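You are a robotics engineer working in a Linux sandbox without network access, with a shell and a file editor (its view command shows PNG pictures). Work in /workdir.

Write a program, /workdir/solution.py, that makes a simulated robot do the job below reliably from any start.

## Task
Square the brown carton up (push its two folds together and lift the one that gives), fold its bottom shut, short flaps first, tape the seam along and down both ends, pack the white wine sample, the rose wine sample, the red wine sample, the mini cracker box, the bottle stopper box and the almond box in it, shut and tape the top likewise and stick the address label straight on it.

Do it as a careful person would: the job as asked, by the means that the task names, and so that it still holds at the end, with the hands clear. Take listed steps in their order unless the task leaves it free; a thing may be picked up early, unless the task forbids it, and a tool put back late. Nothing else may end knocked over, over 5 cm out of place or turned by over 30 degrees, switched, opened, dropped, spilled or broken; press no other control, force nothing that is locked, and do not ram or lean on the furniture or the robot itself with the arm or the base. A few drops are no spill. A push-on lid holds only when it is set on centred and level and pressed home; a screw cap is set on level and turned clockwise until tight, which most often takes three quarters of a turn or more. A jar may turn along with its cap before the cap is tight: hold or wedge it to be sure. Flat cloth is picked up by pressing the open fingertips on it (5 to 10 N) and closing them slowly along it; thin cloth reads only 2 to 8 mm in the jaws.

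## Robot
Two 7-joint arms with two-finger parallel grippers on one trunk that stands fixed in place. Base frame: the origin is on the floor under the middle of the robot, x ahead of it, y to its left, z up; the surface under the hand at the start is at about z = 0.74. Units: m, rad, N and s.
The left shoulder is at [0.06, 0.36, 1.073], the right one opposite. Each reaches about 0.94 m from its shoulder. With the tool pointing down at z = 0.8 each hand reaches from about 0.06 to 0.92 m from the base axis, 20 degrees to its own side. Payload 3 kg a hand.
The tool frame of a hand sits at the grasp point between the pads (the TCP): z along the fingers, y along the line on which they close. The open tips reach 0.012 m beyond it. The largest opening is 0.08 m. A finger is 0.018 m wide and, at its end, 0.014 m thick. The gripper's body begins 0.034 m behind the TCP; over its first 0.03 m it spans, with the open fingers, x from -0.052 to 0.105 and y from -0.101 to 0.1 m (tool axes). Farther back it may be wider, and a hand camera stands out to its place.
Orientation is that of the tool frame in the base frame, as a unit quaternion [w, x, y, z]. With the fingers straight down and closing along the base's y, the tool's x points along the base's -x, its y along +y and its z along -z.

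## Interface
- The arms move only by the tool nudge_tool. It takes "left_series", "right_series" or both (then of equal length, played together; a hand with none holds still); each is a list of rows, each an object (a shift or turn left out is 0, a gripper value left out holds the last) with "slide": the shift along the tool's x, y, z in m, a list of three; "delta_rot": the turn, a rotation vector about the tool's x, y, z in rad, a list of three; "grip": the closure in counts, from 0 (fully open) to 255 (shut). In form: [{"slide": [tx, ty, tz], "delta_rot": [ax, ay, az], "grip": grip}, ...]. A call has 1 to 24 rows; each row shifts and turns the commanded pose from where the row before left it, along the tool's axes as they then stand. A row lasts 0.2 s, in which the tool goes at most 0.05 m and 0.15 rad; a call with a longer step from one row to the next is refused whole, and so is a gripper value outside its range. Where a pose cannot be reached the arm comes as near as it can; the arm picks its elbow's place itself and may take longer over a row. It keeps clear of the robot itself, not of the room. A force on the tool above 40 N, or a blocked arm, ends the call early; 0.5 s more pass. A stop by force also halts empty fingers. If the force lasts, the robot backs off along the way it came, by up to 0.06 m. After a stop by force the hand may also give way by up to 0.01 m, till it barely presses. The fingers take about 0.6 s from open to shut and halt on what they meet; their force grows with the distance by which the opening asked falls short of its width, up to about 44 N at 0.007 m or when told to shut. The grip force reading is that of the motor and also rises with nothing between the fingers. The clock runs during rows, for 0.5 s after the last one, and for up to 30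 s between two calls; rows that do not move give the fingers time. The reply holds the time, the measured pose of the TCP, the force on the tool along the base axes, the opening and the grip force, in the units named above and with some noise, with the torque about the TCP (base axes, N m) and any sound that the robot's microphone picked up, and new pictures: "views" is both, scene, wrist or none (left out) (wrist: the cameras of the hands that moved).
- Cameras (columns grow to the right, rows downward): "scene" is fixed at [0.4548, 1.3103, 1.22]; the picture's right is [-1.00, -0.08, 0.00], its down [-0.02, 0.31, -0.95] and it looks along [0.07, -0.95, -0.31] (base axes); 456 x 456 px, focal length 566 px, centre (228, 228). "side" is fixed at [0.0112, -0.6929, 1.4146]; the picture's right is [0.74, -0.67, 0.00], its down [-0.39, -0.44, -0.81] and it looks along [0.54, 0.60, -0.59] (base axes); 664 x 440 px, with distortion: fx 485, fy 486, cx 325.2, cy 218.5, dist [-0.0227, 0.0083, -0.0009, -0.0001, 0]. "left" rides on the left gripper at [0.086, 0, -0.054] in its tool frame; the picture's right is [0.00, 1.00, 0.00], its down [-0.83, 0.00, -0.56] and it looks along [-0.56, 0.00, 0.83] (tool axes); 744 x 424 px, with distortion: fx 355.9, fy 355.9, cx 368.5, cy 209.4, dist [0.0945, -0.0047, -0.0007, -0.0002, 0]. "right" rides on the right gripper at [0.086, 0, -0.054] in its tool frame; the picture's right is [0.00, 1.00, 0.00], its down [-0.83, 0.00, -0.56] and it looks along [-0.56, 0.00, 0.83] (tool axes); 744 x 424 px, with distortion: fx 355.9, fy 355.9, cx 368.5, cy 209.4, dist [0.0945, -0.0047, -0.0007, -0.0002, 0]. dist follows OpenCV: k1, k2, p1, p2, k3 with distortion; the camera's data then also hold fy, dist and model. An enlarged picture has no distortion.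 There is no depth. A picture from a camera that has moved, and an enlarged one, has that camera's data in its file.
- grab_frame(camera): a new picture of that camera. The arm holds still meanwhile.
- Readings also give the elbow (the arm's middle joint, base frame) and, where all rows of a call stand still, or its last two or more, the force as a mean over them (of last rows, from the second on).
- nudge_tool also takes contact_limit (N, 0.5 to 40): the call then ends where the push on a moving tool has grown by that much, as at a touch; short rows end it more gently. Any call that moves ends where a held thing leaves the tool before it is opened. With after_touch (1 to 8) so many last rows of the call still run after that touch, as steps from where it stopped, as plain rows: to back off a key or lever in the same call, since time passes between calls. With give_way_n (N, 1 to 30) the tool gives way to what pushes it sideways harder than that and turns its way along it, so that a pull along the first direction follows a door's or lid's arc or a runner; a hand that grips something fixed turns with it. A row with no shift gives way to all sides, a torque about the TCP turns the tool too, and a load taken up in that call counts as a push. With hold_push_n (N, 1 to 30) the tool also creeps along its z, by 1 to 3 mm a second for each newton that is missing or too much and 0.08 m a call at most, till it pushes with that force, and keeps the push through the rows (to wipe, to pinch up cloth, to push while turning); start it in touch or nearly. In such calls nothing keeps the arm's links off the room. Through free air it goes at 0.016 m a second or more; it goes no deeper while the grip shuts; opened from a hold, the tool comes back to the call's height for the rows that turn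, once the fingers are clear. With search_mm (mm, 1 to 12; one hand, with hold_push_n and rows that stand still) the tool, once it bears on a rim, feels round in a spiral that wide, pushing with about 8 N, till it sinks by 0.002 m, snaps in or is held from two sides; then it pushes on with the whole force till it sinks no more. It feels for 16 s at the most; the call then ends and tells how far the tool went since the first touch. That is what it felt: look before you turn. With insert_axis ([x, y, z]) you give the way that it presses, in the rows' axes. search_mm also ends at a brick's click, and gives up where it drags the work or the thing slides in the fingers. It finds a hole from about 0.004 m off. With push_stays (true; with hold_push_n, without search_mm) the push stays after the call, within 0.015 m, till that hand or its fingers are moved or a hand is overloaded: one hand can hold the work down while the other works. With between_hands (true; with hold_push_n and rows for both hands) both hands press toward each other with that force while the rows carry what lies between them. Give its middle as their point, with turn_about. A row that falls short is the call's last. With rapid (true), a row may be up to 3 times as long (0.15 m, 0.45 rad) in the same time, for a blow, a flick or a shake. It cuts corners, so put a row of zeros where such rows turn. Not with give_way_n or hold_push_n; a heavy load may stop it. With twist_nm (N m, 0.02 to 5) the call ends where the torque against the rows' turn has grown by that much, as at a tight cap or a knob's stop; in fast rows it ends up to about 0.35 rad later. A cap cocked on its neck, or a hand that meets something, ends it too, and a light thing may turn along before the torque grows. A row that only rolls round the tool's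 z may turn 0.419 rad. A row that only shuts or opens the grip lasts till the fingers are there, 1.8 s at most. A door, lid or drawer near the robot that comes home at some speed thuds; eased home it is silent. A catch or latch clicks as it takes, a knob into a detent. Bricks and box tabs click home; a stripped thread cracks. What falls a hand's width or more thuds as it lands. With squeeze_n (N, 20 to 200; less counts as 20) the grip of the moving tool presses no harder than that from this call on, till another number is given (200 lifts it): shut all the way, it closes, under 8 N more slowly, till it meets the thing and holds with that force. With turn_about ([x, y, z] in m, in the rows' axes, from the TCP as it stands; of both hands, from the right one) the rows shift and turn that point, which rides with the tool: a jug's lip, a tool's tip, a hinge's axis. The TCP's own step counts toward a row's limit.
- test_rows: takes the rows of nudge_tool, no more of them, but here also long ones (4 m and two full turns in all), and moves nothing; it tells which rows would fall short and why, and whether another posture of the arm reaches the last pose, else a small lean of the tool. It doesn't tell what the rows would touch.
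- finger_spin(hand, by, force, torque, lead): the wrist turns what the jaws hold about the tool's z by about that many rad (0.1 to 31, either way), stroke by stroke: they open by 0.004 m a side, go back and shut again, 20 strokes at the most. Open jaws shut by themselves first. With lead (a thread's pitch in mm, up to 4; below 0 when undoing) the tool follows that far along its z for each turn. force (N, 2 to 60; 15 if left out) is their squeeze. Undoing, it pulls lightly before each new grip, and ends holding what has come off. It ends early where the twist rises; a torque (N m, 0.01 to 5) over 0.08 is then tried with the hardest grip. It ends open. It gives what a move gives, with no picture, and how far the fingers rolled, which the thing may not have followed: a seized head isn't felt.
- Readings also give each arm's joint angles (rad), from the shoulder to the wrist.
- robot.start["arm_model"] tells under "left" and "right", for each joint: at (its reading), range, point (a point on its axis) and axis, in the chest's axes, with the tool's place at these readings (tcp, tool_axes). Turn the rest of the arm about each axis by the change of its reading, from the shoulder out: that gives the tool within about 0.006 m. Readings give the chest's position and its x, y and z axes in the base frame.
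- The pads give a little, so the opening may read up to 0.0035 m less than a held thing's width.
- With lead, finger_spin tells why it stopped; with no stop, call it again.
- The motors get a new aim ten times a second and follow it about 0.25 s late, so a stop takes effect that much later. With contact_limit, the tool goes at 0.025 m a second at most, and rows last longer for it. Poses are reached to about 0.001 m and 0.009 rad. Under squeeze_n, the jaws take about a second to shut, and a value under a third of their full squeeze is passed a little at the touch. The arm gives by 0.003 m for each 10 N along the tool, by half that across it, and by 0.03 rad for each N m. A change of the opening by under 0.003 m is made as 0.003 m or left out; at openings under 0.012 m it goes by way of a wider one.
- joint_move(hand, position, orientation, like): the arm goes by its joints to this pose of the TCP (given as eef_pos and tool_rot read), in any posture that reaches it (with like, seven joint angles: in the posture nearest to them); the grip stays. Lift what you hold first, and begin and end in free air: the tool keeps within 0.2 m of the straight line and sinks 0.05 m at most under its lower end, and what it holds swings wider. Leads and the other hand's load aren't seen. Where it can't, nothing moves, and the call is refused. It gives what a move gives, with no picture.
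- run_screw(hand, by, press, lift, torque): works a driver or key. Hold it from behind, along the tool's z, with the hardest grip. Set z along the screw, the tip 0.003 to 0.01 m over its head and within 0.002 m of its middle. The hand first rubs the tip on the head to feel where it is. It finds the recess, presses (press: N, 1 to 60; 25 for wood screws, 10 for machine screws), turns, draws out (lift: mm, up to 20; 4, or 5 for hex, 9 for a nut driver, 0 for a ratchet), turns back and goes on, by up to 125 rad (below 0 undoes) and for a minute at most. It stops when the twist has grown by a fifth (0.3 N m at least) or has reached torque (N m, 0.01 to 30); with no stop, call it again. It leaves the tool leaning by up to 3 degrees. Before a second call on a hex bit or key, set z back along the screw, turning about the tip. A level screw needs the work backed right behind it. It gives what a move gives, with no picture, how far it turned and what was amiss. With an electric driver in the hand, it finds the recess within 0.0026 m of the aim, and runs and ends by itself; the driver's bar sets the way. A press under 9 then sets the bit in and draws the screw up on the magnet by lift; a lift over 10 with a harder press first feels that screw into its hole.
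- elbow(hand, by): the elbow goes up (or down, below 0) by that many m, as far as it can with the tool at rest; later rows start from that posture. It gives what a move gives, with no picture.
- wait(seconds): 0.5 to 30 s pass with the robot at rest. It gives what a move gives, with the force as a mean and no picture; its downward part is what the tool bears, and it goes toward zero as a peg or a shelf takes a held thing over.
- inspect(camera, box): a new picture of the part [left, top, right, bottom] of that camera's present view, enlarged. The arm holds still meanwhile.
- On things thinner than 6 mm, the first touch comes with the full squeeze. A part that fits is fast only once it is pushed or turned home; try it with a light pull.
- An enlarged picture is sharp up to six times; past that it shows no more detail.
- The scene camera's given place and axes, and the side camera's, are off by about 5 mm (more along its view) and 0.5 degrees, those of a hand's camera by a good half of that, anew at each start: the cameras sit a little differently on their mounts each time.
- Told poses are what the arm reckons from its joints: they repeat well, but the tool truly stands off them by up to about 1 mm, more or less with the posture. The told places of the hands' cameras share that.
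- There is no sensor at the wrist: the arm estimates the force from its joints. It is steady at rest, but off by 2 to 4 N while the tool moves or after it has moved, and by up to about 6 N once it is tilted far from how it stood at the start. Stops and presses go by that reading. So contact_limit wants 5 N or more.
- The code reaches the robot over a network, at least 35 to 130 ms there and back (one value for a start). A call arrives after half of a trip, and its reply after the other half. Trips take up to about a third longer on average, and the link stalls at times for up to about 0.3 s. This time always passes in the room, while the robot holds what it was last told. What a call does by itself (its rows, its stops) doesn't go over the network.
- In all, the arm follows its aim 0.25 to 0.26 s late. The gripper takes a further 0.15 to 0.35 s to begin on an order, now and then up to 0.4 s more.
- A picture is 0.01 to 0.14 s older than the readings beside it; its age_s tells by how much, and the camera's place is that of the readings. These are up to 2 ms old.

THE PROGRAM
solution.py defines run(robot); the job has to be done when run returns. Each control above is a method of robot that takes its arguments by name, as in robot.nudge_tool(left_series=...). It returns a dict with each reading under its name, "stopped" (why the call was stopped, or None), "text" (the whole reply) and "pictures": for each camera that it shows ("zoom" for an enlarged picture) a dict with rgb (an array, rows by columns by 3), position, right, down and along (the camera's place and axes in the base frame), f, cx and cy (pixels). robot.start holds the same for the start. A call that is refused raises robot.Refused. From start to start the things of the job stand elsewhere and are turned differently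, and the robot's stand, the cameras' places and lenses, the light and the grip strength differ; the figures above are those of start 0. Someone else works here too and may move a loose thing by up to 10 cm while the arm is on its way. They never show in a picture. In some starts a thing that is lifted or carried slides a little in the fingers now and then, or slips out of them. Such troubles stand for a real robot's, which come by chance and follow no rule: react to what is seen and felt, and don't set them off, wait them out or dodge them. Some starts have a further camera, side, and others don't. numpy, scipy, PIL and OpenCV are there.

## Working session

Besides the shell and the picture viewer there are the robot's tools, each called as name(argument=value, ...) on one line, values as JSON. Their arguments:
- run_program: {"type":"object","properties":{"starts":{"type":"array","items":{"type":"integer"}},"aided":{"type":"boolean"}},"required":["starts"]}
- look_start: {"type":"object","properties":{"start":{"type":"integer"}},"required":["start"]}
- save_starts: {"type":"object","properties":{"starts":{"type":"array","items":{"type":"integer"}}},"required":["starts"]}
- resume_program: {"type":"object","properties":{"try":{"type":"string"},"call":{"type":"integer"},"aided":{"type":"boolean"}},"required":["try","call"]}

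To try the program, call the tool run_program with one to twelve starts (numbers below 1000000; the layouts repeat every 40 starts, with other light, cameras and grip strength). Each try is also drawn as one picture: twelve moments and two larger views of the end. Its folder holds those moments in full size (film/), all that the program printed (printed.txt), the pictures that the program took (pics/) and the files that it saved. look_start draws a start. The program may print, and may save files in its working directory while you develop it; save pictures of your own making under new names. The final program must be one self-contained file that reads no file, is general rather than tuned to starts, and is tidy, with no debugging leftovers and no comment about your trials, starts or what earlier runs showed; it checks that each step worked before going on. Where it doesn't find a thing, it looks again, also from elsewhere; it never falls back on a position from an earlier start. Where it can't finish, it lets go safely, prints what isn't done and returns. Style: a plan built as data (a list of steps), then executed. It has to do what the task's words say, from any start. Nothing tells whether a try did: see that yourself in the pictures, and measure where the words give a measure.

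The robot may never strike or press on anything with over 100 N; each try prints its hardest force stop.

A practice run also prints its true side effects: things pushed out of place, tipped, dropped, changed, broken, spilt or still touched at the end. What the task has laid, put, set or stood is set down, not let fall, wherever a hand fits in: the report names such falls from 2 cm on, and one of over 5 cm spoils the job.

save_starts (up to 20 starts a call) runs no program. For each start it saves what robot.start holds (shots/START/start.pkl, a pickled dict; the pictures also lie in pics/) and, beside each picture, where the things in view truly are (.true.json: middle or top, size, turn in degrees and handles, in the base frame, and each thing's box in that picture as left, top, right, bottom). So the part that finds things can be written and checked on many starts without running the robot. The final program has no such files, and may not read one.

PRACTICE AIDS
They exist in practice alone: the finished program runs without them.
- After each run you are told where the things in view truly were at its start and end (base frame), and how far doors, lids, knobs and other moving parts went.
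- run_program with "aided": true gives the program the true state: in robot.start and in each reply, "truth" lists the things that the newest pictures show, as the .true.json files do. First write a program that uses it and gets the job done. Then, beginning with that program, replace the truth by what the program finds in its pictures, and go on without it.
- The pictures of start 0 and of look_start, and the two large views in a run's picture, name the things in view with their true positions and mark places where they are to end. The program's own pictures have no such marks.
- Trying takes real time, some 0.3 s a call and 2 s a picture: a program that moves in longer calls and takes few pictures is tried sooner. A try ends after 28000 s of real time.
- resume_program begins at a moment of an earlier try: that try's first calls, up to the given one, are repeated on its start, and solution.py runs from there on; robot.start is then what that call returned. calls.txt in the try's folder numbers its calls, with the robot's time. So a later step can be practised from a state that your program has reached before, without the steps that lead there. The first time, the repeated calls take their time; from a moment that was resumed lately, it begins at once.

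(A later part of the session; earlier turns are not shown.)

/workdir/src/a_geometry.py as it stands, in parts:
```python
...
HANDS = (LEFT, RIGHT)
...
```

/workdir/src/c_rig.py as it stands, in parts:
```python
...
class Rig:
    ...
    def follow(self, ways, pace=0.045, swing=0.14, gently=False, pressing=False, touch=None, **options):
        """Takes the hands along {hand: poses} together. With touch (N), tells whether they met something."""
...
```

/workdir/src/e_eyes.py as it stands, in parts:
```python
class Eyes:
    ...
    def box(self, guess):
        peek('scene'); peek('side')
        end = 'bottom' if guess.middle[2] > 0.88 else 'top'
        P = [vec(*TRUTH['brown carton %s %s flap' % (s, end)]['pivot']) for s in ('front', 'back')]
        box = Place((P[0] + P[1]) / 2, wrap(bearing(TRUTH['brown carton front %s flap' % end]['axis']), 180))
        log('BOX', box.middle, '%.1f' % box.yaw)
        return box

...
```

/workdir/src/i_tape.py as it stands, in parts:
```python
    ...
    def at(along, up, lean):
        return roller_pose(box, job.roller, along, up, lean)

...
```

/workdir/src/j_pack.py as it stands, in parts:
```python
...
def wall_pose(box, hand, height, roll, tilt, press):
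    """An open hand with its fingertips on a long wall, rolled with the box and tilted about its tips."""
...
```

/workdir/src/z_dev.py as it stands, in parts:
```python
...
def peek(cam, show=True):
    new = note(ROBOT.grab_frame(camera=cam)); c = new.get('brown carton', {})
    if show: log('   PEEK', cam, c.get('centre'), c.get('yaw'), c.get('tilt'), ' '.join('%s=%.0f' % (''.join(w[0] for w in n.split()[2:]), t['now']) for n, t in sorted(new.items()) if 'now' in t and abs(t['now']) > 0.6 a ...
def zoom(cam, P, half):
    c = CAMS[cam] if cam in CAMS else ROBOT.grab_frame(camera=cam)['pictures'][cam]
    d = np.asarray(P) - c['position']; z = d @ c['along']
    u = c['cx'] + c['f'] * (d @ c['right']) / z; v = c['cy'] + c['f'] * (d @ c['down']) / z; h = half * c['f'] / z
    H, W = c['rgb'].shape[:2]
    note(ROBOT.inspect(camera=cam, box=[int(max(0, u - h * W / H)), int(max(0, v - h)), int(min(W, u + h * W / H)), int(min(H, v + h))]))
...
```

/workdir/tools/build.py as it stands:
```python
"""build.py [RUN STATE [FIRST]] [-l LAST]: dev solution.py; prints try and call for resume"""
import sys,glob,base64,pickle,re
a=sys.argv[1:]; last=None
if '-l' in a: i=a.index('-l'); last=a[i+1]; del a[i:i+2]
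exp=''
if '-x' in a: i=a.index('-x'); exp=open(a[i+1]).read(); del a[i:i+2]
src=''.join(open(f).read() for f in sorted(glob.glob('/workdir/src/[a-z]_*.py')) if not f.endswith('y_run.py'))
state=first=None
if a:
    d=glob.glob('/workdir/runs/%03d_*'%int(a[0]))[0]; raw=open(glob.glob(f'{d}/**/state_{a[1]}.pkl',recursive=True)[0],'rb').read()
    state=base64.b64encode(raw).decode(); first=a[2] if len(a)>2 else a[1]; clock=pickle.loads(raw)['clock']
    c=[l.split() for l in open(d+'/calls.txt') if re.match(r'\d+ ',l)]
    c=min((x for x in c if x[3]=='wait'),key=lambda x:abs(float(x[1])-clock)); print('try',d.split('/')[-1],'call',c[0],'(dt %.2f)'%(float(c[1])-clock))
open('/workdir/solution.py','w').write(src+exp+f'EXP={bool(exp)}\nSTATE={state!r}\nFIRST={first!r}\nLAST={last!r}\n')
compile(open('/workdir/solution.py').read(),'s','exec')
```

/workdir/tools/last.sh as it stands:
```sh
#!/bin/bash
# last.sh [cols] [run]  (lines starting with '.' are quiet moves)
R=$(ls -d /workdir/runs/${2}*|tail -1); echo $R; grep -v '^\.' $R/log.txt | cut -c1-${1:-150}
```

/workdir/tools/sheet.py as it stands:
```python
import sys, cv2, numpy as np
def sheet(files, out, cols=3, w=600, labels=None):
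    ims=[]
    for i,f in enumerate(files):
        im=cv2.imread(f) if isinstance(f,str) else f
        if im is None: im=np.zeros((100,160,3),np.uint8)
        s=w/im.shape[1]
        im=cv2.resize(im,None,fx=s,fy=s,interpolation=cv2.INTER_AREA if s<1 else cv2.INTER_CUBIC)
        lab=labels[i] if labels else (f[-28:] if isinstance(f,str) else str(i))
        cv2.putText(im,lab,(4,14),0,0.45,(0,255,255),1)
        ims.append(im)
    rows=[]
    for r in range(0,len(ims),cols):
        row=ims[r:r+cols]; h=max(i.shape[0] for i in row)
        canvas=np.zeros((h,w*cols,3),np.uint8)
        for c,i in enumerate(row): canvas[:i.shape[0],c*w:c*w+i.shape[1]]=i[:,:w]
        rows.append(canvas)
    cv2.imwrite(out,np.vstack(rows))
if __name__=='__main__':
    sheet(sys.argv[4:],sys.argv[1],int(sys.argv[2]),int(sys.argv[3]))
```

resume_program(try="036_start7", call=101, aided=true)

```text
start 7: the program ran to its end; ended at 282 s after 53 calls; force stops 0; side effects: none; picture: runs/040_start7/film.png
truly, at the start (base frame, m): brown carton middle [0.593, 0.024, 0.742], turned -100.0 degrees; white wine sample middle [0.623, 0.329, 0.758], turned -35.0 degrees; brown carton inside top [0.549, 0.032, 0.828], turned -100.0 degrees; rose wine sample middle [0.821, -0.024, 0.758], turned 86.0 degrees; red wine sample middle [0.719, 0.226, 0.758], turned 1.0 degrees; mini cracker box middle [0.539, 0.413, 0.757], turned 88.0 degrees; bottle stopper box middle [0.423, 0.128, 0.756], turned 70.0 degrees; almond box middle [0.734, 0.352, 0.755], turned 167.0 degrees; address label middle [0.539, -0.576, 0.815], turned -90.0 degrees; brown carton back wall middle [0.563, -0.143, 0.752], turned to 178.0 degrees (shut 90.0, open 0.0); brown carton right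 wall middle [0.557, -0.178, 0.745], turned to 2.0 degrees (shut 90.0, open 0.0); brown carton back bottom flap middle [0.471, -0.126, 0.752], turned to 0.0 degrees (shut 90.0, open 0.0); brown carton right bottom flap middle [0.468, -0.161, 0.745], turned to -0.0 degrees (shut 90.0, open 0.0); brown carton back top flap middle [0.655, -0.16, 0.752], turned to 0.0 degrees (shut 90.0, open 0.0); brown carton right top flap middle [0.645, -0.193, 0.745], turned to -0.0 degrees (shut 90.0, open 0.0); brown carton left bottom flap middle [0.511, 0.075, 0.749], turned to 0.0 degrees (shut 90.0, open 0.0)
truly, at the end (base frame, m): brown carton middle [0.614, 0.091, 0.876], turned 179.0 degrees; white wine sample middle [0.623, 0.329, 0.758], turned -35.0 degrees; brown carton inside top [0.613, 0.005, 0.921], turned 179.0 degrees; rose wine sample middle [0.821, -0.024, 0.758], turned 86.0 degrees; red wine sample middle [0.719, 0.226, 0.758], turned 1.0 degrees; mini cracker box middle [0.539, 0.413, 0.757], turned 88.0 degrees; bottle stopper box middle [0.421, 0.13, 0.756], turned 68.0 degrees; almond box middle [0.734, 0.352, 0.755], turned 167.0 degrees; address label middle [0.539, -0.576, 0.815], turned -90.0 degrees; brown carton front bottom flap middle [0.613, 0.048, 0.927], turned to 90.2 degrees (shut 90.0, open 0.0); brown carton right bottom flap middle [0.534, 0.005, 0.923], turned to 89.9 degrees (shut 90.0, open 0.0); brown carton right wall middle [0.491, 0.006, 0.876], turned to 89.7 degrees (shut 90.0, open 0.0); brown carton back bottom flap middle [0.612, -0.039, 0.927], turned to 90.2 degrees (shut 90.0, open 0.0); brown carton left bottom flap middle [0.691, 0.004, 0.923], turned to 89.9 degrees (shut 90.0, open 0.0); brown carton front top flap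 middle [0.614, 0.091, 0.783], turned to 0.2 degrees (shut 90.0, open 0.0); brown carton left wall middle [0.734, 0.003, 0.876], turned to 89.7 degrees (shut 90.0, open 0.0)
truly, parts that move: brown carton back wall turns from 90 (shut) to 0 (open) degrees: 178 at the start, 90.3 to 178 on the way, 90.3 at the end; brown carton right wall turns from 90 (shut) to 0 (open) degrees: 2 at the start, 2 to 89.7 on the way, 89.7 at the end; brown carton back bottom flap turns from 90 (shut) to 0 (open) degrees: 0 at the start, 0 to 90.3 on the way, 90.2 at the end; brown carton right bottom flap turns from 90 (shut) to 0 (open) degrees: -0 at the start, -0 to 90 on the way, 89.9 at the end; brown carton back top flap turns from 90 (shut) to 0 (open) degrees: 0 at the start, 0 to 0.9 on the way, 0.2 at the end; brown carton right top flap turns from 90 (shut) to 0 (open) degrees: -0 at the start, -0 to -0 on the way, -0 at the end; brown carton left bottom flap turns from 90 (shut) to 0 (open) degrees: 0 at the start, 0 to 90 on the way, 89.9 at the end; brown carton front bottom flap turns from 90 (shut) to 0 (open) degrees: 51.1 at the start, 51.1 to 90.3 on the way, 90.2 at the end
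```

```bash
cd /workdir; tools/last.sh 150 | tail -n +13 | grep -v '^ 2[01][0-9.]* l'
```

```text
 208.6 r [ 0.31  -0.007  1.082] e [-1 -1  1] 0.00 F [ 0 -1  1] w0.022   heard: rip, rip, rip, rip
 214.0 r [ 0.286 -0.007  1.01 ] e [ 0 -1  0] 0.02 F [-4  0 -2] w0.022   heard: rip, rip
 217.6 r [ 0.329 -0.008  1.032] e [-1 -1  1] 0.01 F [-7  1 -1] w0.022   heard: snap
   PEEK side [0.547, 0.091, 0.876] 179.0 90 bbf=90 fbf=90 ftf=1 lbf=90 rbf=90 rw=90
    roller [-0.1598 -0.0024 -0.0566] [-0.06, 0.24, -0.38] [ 0.028 -0.401  0.649  2.957  2.251  1.431 -0.147]
 229.1 l [0.42 0.46 1.14] jm [-0.3  -0.59  0.03  2.46  0.01  1.26 -0.28] 
== gunback
 242.5 r [ 0.533 -0.422  0.782] e [0 0 3] 0.00 F [ 1  0 -1] w0.022  row 8 (right hand): the force on the tool changed by as muc
   PEEK right [0.546, 0.092, 0.876] 179.0 90 bbf=90 btf=1 lbf=90 rbf=90
Place(middle=array([ 0.571, -0.406,  0.769]), yaw=-3.0) Place(middle=array([ 0.57 , -0.406,  0.769]), yaw=-3.0)
== flip
   PEEK scene [0.546, 0.092, 0.876] 179.0 90 bbf=90 btf=1 lbf=90 rbf=90
   PEEK side [0.546, 0.092, 0.876] 179.0 90 bbf=90 btf=1 lbf=90 rbf=90
BOX [0.5445 0.005  0.927 ] -0.6
 250.8 l [0.546 0.187 1.018] jm [-0.1   0.04  0.16  2.33  1.2   1.18  0.86] 
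 254.8 r [ 0.543 -0.177  1.018] jm [ 0.23  0.02 -0.15  2.35  1.24  1.15  0.87] 
 258.6 l [0.547 0.109 0.848] e [2 5 0] 0.00 F [-2 11 -1] w0.080  
 258.6 r [ 0.544 -0.099  0.847] e [ 1 -5 -1] 0.01 F [ 1 -9  2] w0.080  
 263.6 l [0.546 0.106 0.962] e [1 4 2] 0.01 F [-4  9  4] w0.079  
 263.6 r [ 0.543 -0.096  0.962] e [ 1 -4  2] 0.01 F [-2 -8  6] w0.079  
   PEEK side [0.572, 0.092, 0.876] 179.0 90 bbf=90 fbf=90 lbf=90 rbf=90 rw=90
 269.2 l [0.548 0.109 0.923] e [2 5 4] 0.01 F [0 7 9] w0.080  
 269.2 r [ 0.545 -0.098  0.921] e [ 1 -4  3] 0.02 F [ 1 -8  7] w0.080  
 271.4 l [0.547 0.109 0.847] e [1 5 0] 0.00 F [ 0 10  1] w0.080  
 271.4 r [ 0.543 -0.099  0.847] e [ 0 -5 -1] 0.00 F [ 0 -9  0] w0.080  
   PEEK side [0.614, 0.091, 0.876] 179.0 90 bbf=90 fbf=90 rbf=90 rw=90
 273.7 l [0.547 0.109 0.833] e [1 5 0] 0.00 F [ 0 10  0] w0.080  
 273.7 r [ 0.544 -0.099  0.832] e [ 0 -5  0] 0.01 F [  1 -10   1] w0.080  
   PEEK side [0.614, 0.091, 0.876] 179.0 90 bbf=90 fbf=90 rw=90
 280.8 r [ 0.42  -0.461  1.14 ] jm [-0.23 -0.58 -0.03  2.45 -0.02  1.27 -0.26] 
   PEEK scene [0.614, 0.091, 0.876] 179.0 90 bbf=90 fbf=90 lbf=90 rbf=90 rw=90
   PEEK side [0.614, 0.091, 0.876] 179.0 90 bbf=90 fbf=90 lbf=90 rbf=90 rw=90
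BOX [0.6125 0.0045 0.826 ] -0.6
```

```bash
cd /workdir; R=runs/040_start7; ls $R/film | tr '\n' ' '; python3 tools/sheet.py view/a.png 3 460 $(ls $R/pics/*_side.png | tail -4|head -3) $(ls $R/film/* | tail -4|head -3); grep -A12 'BOX \[0.5445' $R/log.txt | cut -c1-110 | tail -9
```

```text
00_168s.png 01_181s.png 02_193s.png 03_204s.png 04_215s.png 05_219s.png 06_236s.png 07_247s.png 08_264s.png 09_278s.png 10_281s.png 11_282s.png .252.2 l [0.545 0.138 0.848] e [-1  0  0] 0.00 F [-1 -1  0] w0.080  
 254.8 r [ 0.543 -0.177  1.018] jm [ 0.23  0.02 -0.15  2.35  1.24  1.15  0.87] 
.256.2 r [ 0.544 -0.128  0.848] e [ 1 -1  0] 0.01 F [0 0 1] w0.080  
 258.6 l [0.547 0.109 0.848] e [2 5 0] 0.00 F [-2 11 -1] w0.080  
 258.6 r [ 0.544 -0.099  0.847] e [ 1 -5 -1] 0.01 F [ 1 -9  2] w0.080  
 263.6 l [0.546 0.106 0.962] e [1 4 2] 0.01 F [-4  9  4] w0.079  
 263.6 r [ 0.543 -0.096  0.962] e [ 1 -4  2] 0.01 F [-2 -8  6] w0.079  
   PEEK side [0.572, 0.092, 0.876] 179.0 90 bbf=90 fbf=90 lbf=90 rbf=90 rw=90
 269.2 l [0.548 0.109 0.923] e [2 5 4] 0.01 F [0 7 9] w0.080  
```

View /workdir/view/a.png

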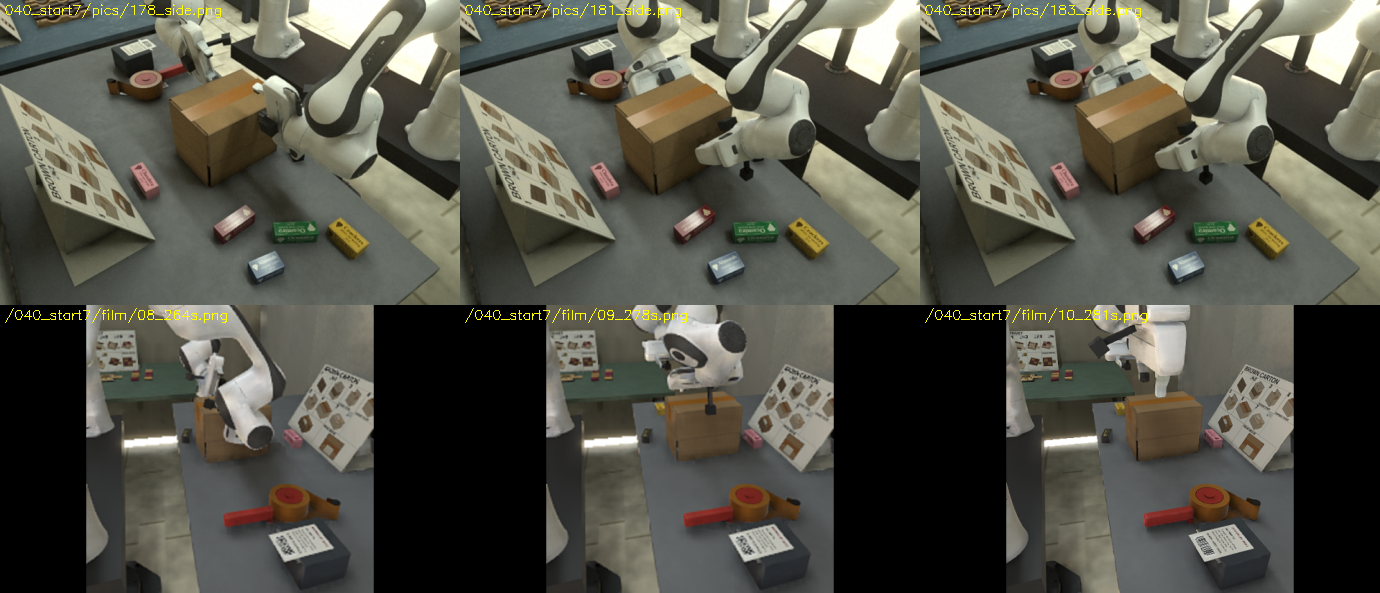

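```bash
cd /workdir; grep -n -E '25[4-9]\.|26[0-4]\.' runs/040_start7/calls.txt | cut -d: -f2; cat > dev/x1.py <<'E'
def exp(job):
    rig = job.rig; box = job.eyes.box(job.box)
    def go(h,tilt,press,**k):
        rig.follow({hand: [wall_pose(box, hand, h, 0, tilt, press)] for hand in HANDS}, pace=0.004, pressing=True); peek('side')
    go(0.842,30,0.0035); zoom('scene',box.at(0,-0.1,-0.05),0.1); zoom('side',box.at(0,0.1,-0.05),0.1)
    for h in (0.847,0.857,0.88): go(h,30,0.0035)
    go(0.88,30,-0.005); go(0.87,10,-0.005); go(0.87,10,0.0035); go(0.89,10,0.0035); go(0.89,10,0.008); go(0.91,10,0.008)
E
python3 tools/build.py 40 flip -x dev/x1.py
```

```text
139 254.8 s joint_move
140 256.2 s nudge_tool
141 258.6 s nudge_tool
142 263.6 s nudge_tool
143 263.7 s grab_frame
try 040_start7 call 133 (dt 0.00)
```

resume_program(try="040_start7", call=140, aided=true)

```text
start 7: the program ran to its end; ended at 272 s after 26 calls; force stops 0; side effects: parcel is still touched; parcel back is still touched; picture: runs/041_start7/film.png
truly, at the start (base frame, m): brown carton middle [0.593, 0.024, 0.742], turned -100.0 degrees; white wine sample middle [0.623, 0.329, 0.758], turned -35.0 degrees; brown carton inside top [0.549, 0.032, 0.828], turned -100.0 degrees; rose wine sample middle [0.821, -0.024, 0.758], turned 86.0 degrees; red wine sample middle [0.719, 0.226, 0.758], turned 1.0 degrees; mini cracker box middle [0.539, 0.413, 0.757], turned 88.0 degrees; bottle stopper box middle [0.423, 0.128, 0.756], turned 70.0 degrees; almond box middle [0.734, 0.352, 0.755], turned 167.0 degrees; address label middle [0.539, -0.576, 0.815], turned -90.0 degrees; brown carton back wall middle [0.563, -0.143, 0.752], turned to 178.0 degrees (shut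 90.0, open 0.0); brown carton right wall middle [0.557, -0.178, 0.745], turned to 2.0 degrees (shut 90.0, open 0.0); brown carton back bottom flap middle [0.471, -0.126, 0.752], turned to 0.0 degrees (shut 90.0, open 0.0); brown carton right bottom flap middle [0.468, -0.161, 0.745], turned to -0.0 degrees (shut 90.0, open 0.0); brown carton back top flap middle [0.655, -0.16, 0.752], turned to 0.0 degrees (shut 90.0, open 0.0); brown carton right top flap middle [0.645, -0.193, 0.745], turned to -0.0 degrees (shut 90.0, open 0.0); brown carton left bottom flap middle [0.511, 0.075, 0.749], turned to 0.0 degrees (shut 90.0, open 0.0)
truly, at the end (base frame, m): brown carton middle [0.548, 0.092, 0.915], turned 179.0 degrees; white wine sample middle [0.623, 0.329, 0.758], turned -35.0 degrees; brown carton inside top [0.546, 0.005, 0.959], turned 179.0 degrees; rose wine sample middle [0.821, -0.024, 0.758], turned 86.0 degrees; red wine sample middle [0.719, 0.226, 0.758], turned 1.0 degrees; mini cracker box middle [0.539, 0.413, 0.757], turned 88.0 degrees; bottle stopper box middle [0.423, 0.13, 0.756], turned 71.0 degrees; almond box middle [0.734, 0.352, 0.755], turned 167.0 degrees; address label middle [0.539, -0.576, 0.815], turned -90.0 degrees; brown carton back wall middle [0.543, -0.081, 0.915], turned to 90.3 degrees (shut 90.0, open 0.0); brown carton front bottom flap middle [0.547, 0.049, 0.965], turned to 90.2 degrees (shut 90.0, open 0.0); brown carton back bottom flap middle [0.544, -0.038, 0.965], turned to 90.2 degrees (shut 90.0, open 0.0); brown carton back top flap middle [0.543, -0.081, 0.821], turned to 0.8 degrees (shut 90.0, open 0.0); brown carton front top flap middle [0.548, 0.091, 0.821], turned to 1.1 degrees (shut 90.0, open 0.0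); brown carton left bottom flap middle [0.624, 0.004, 0.961], turned to 90.0 degrees (shut 90.0, open 0.0); brown carton right bottom flap middle [0.467, 0.007, 0.961], turned to 90.0 degrees (shut 90.0, open 0.0)
truly, parts that move: brown carton back wall turns from 90 (shut) to 0 (open) degrees: 178 at the start, 90.3 to 178 on the way, 90.3 at the end; brown carton right wall turns from 90 (shut) to 0 (open) degrees: 2 at the start, 2 to 89.7 on the way, 89.7 at the end; brown carton back bottom flap turns from 90 (shut) to 0 (open) degrees: 0 at the start, 0 to 90.3 on the way, 90.2 at the end; brown carton right bottom flap turns from 90 (shut) to 0 (open) degrees: -0 at the start, -0 to 90 on the way, 90 at the end; brown carton back top flap turns from 90 (shut) to 0 (open) degrees: 0 at the start, 0 to 0.9 on the way, 0.8 at the end; brown carton right top flap turns from 90 (shut) to 0 (open) degrees: -0 at the start, -0 to -0 on the way, -0 at the end; brown carton left bottom flap turns from 90 (shut) to 0 (open) degrees: 0 at the start, 0 to 90 on the way, 90 at the end; brown carton front bottom flap turns from 90 (shut) to 0 (open) degrees: 51.1 at the start, 51.1 to 90.3 on the way, 90.2 at the end
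```

```bash
cd /workdir; tools/last.sh 70 | grep -v '^ 2[0-9.]* l'; R=$(ls -d runs/*|tail -1); python3 tools/sheet.py view/a.png 2 560 $(ls $R/pics/*_zoom.png | tail -2)
```

```text
/workdir/runs/041_start7
   PEEK scene [0.546, 0.092, 0.876] 179.0 90 bbf=90 btf=1 fbf=90 ftf=2
   PEEK side [0.546, 0.092, 0.876] 179.0 90 bbf=90 btf=1 fbf=90 ftf=2 
BOX [0.544  0.0055 0.927 ] -1.1
 258.8 r [ 0.543 -0.098  0.847] e [ 1 -5 -1] 0.01 F [  1 -10   1] w0.0
   PEEK side [0.546, 0.092, 0.876] 179.0 90 bbf=90 btf=1 fbf=90 ftf=1 
 260.2 r [ 0.543 -0.098  0.852] e [ 1 -5 -1] 0.00 F [ 1 -8 -1] w0.080 
   PEEK side [0.546, 0.092, 0.876] 179.0 90 bbf=90 btf=1 fbf=90 ftf=1 
 261.5 r [ 0.543 -0.098  0.862] e [ 1 -5 -1] 0.01 F [ 0 -9 -1] w0.080 
   PEEK side [0.546, 0.092, 0.876] 179.0 90 bbf=90 btf=1 fbf=90 ftf=1 
 263.4 r [ 0.543 -0.098  0.885] e [ 1 -5 -1] 0.01 F [-1 -9 -1] w0.080 
   PEEK side [0.546, 0.093, 0.876] 179.0 90 bbf=90 btf=1 fbf=90 ftf=1 
   PEEK side [0.546, 0.093, 0.876] 179.0 90 bbf=90 btf=1 fbf=90 ftf=1 
   PEEK side [0.546, 0.093, 0.876] 179.0 90 bbf=90 btf=1 fbf=90 ftf=1 
 267.4 r [ 0.543 -0.097  0.872] e [ 1 -4  0] 0.01 F [  0 -10   3] w0.0
   PEEK side [0.547, 0.093, 0.876] 179.0 90 bbf=90 btf=1 fbf=90 ftf=1 
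 269.1 r [ 0.543 -0.097  0.89 ] e [ 1 -4 -2] 0.01 F [ 0 -8 -1] w0.080 
   PEEK side [0.547, 0.092, 0.895] 179.0 90 bbf=90 btf=1 fbf=90 ftf=1 
 270.2 r [ 0.544 -0.097  0.89 ] e [ 2 -9 -2] 0.01 F [  0 -15  -1] w0.0
   PEEK side [0.548, 0.092, 0.895] 179.0 90 bbf=90 btf=1 fbf=90 ftf=1 
 271.9 r [ 0.544 -0.097  0.91 ] e [ 2 -9 -2] 0.01 F [  1 -15  -1] w0.0
   PEEK side [0.548, 0.092, 0.915] 179.0 90 bbf=90 btf=1 fbf=90 ftf=1 
```

View /workdir/view/a.png

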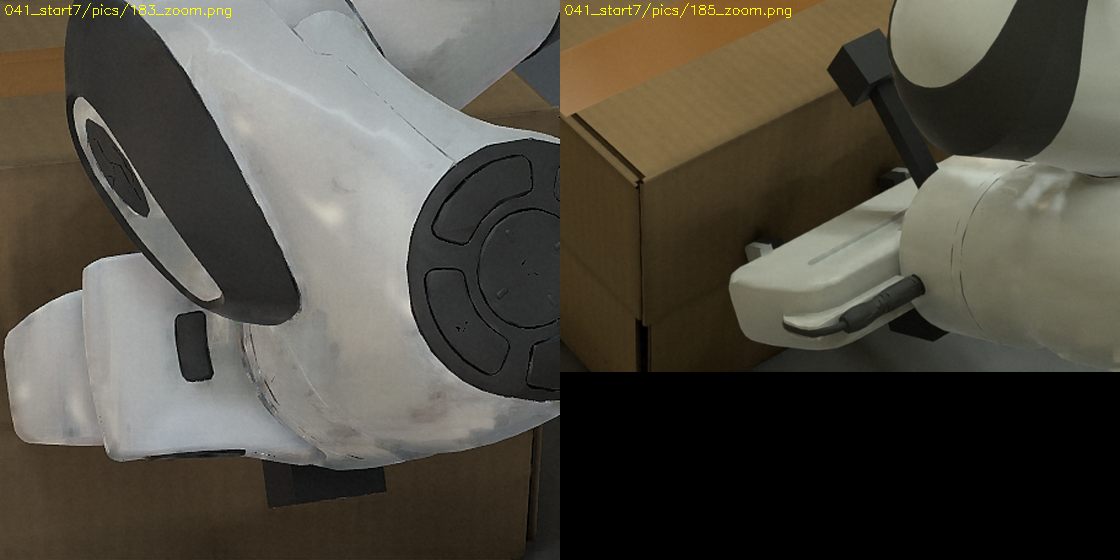

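```bash
cd /workdir && wc -l src/*.py && ls
```

```text
   97 src/a_geometry.py
   87 src/b_arm.py
  134 src/c_rig.py
   45 src/d_things.py
   30 src/e_eyes.py
   93 src/g_square.py
   90 src/h_flaps.py
   87 src/i_tape.py
   90 src/j_pack.py
   30 src/x_plan.py
   58 src/z_dev.py
  841 total
dev
pics
runs
shots
solution.py
src
start0
tools
view
```

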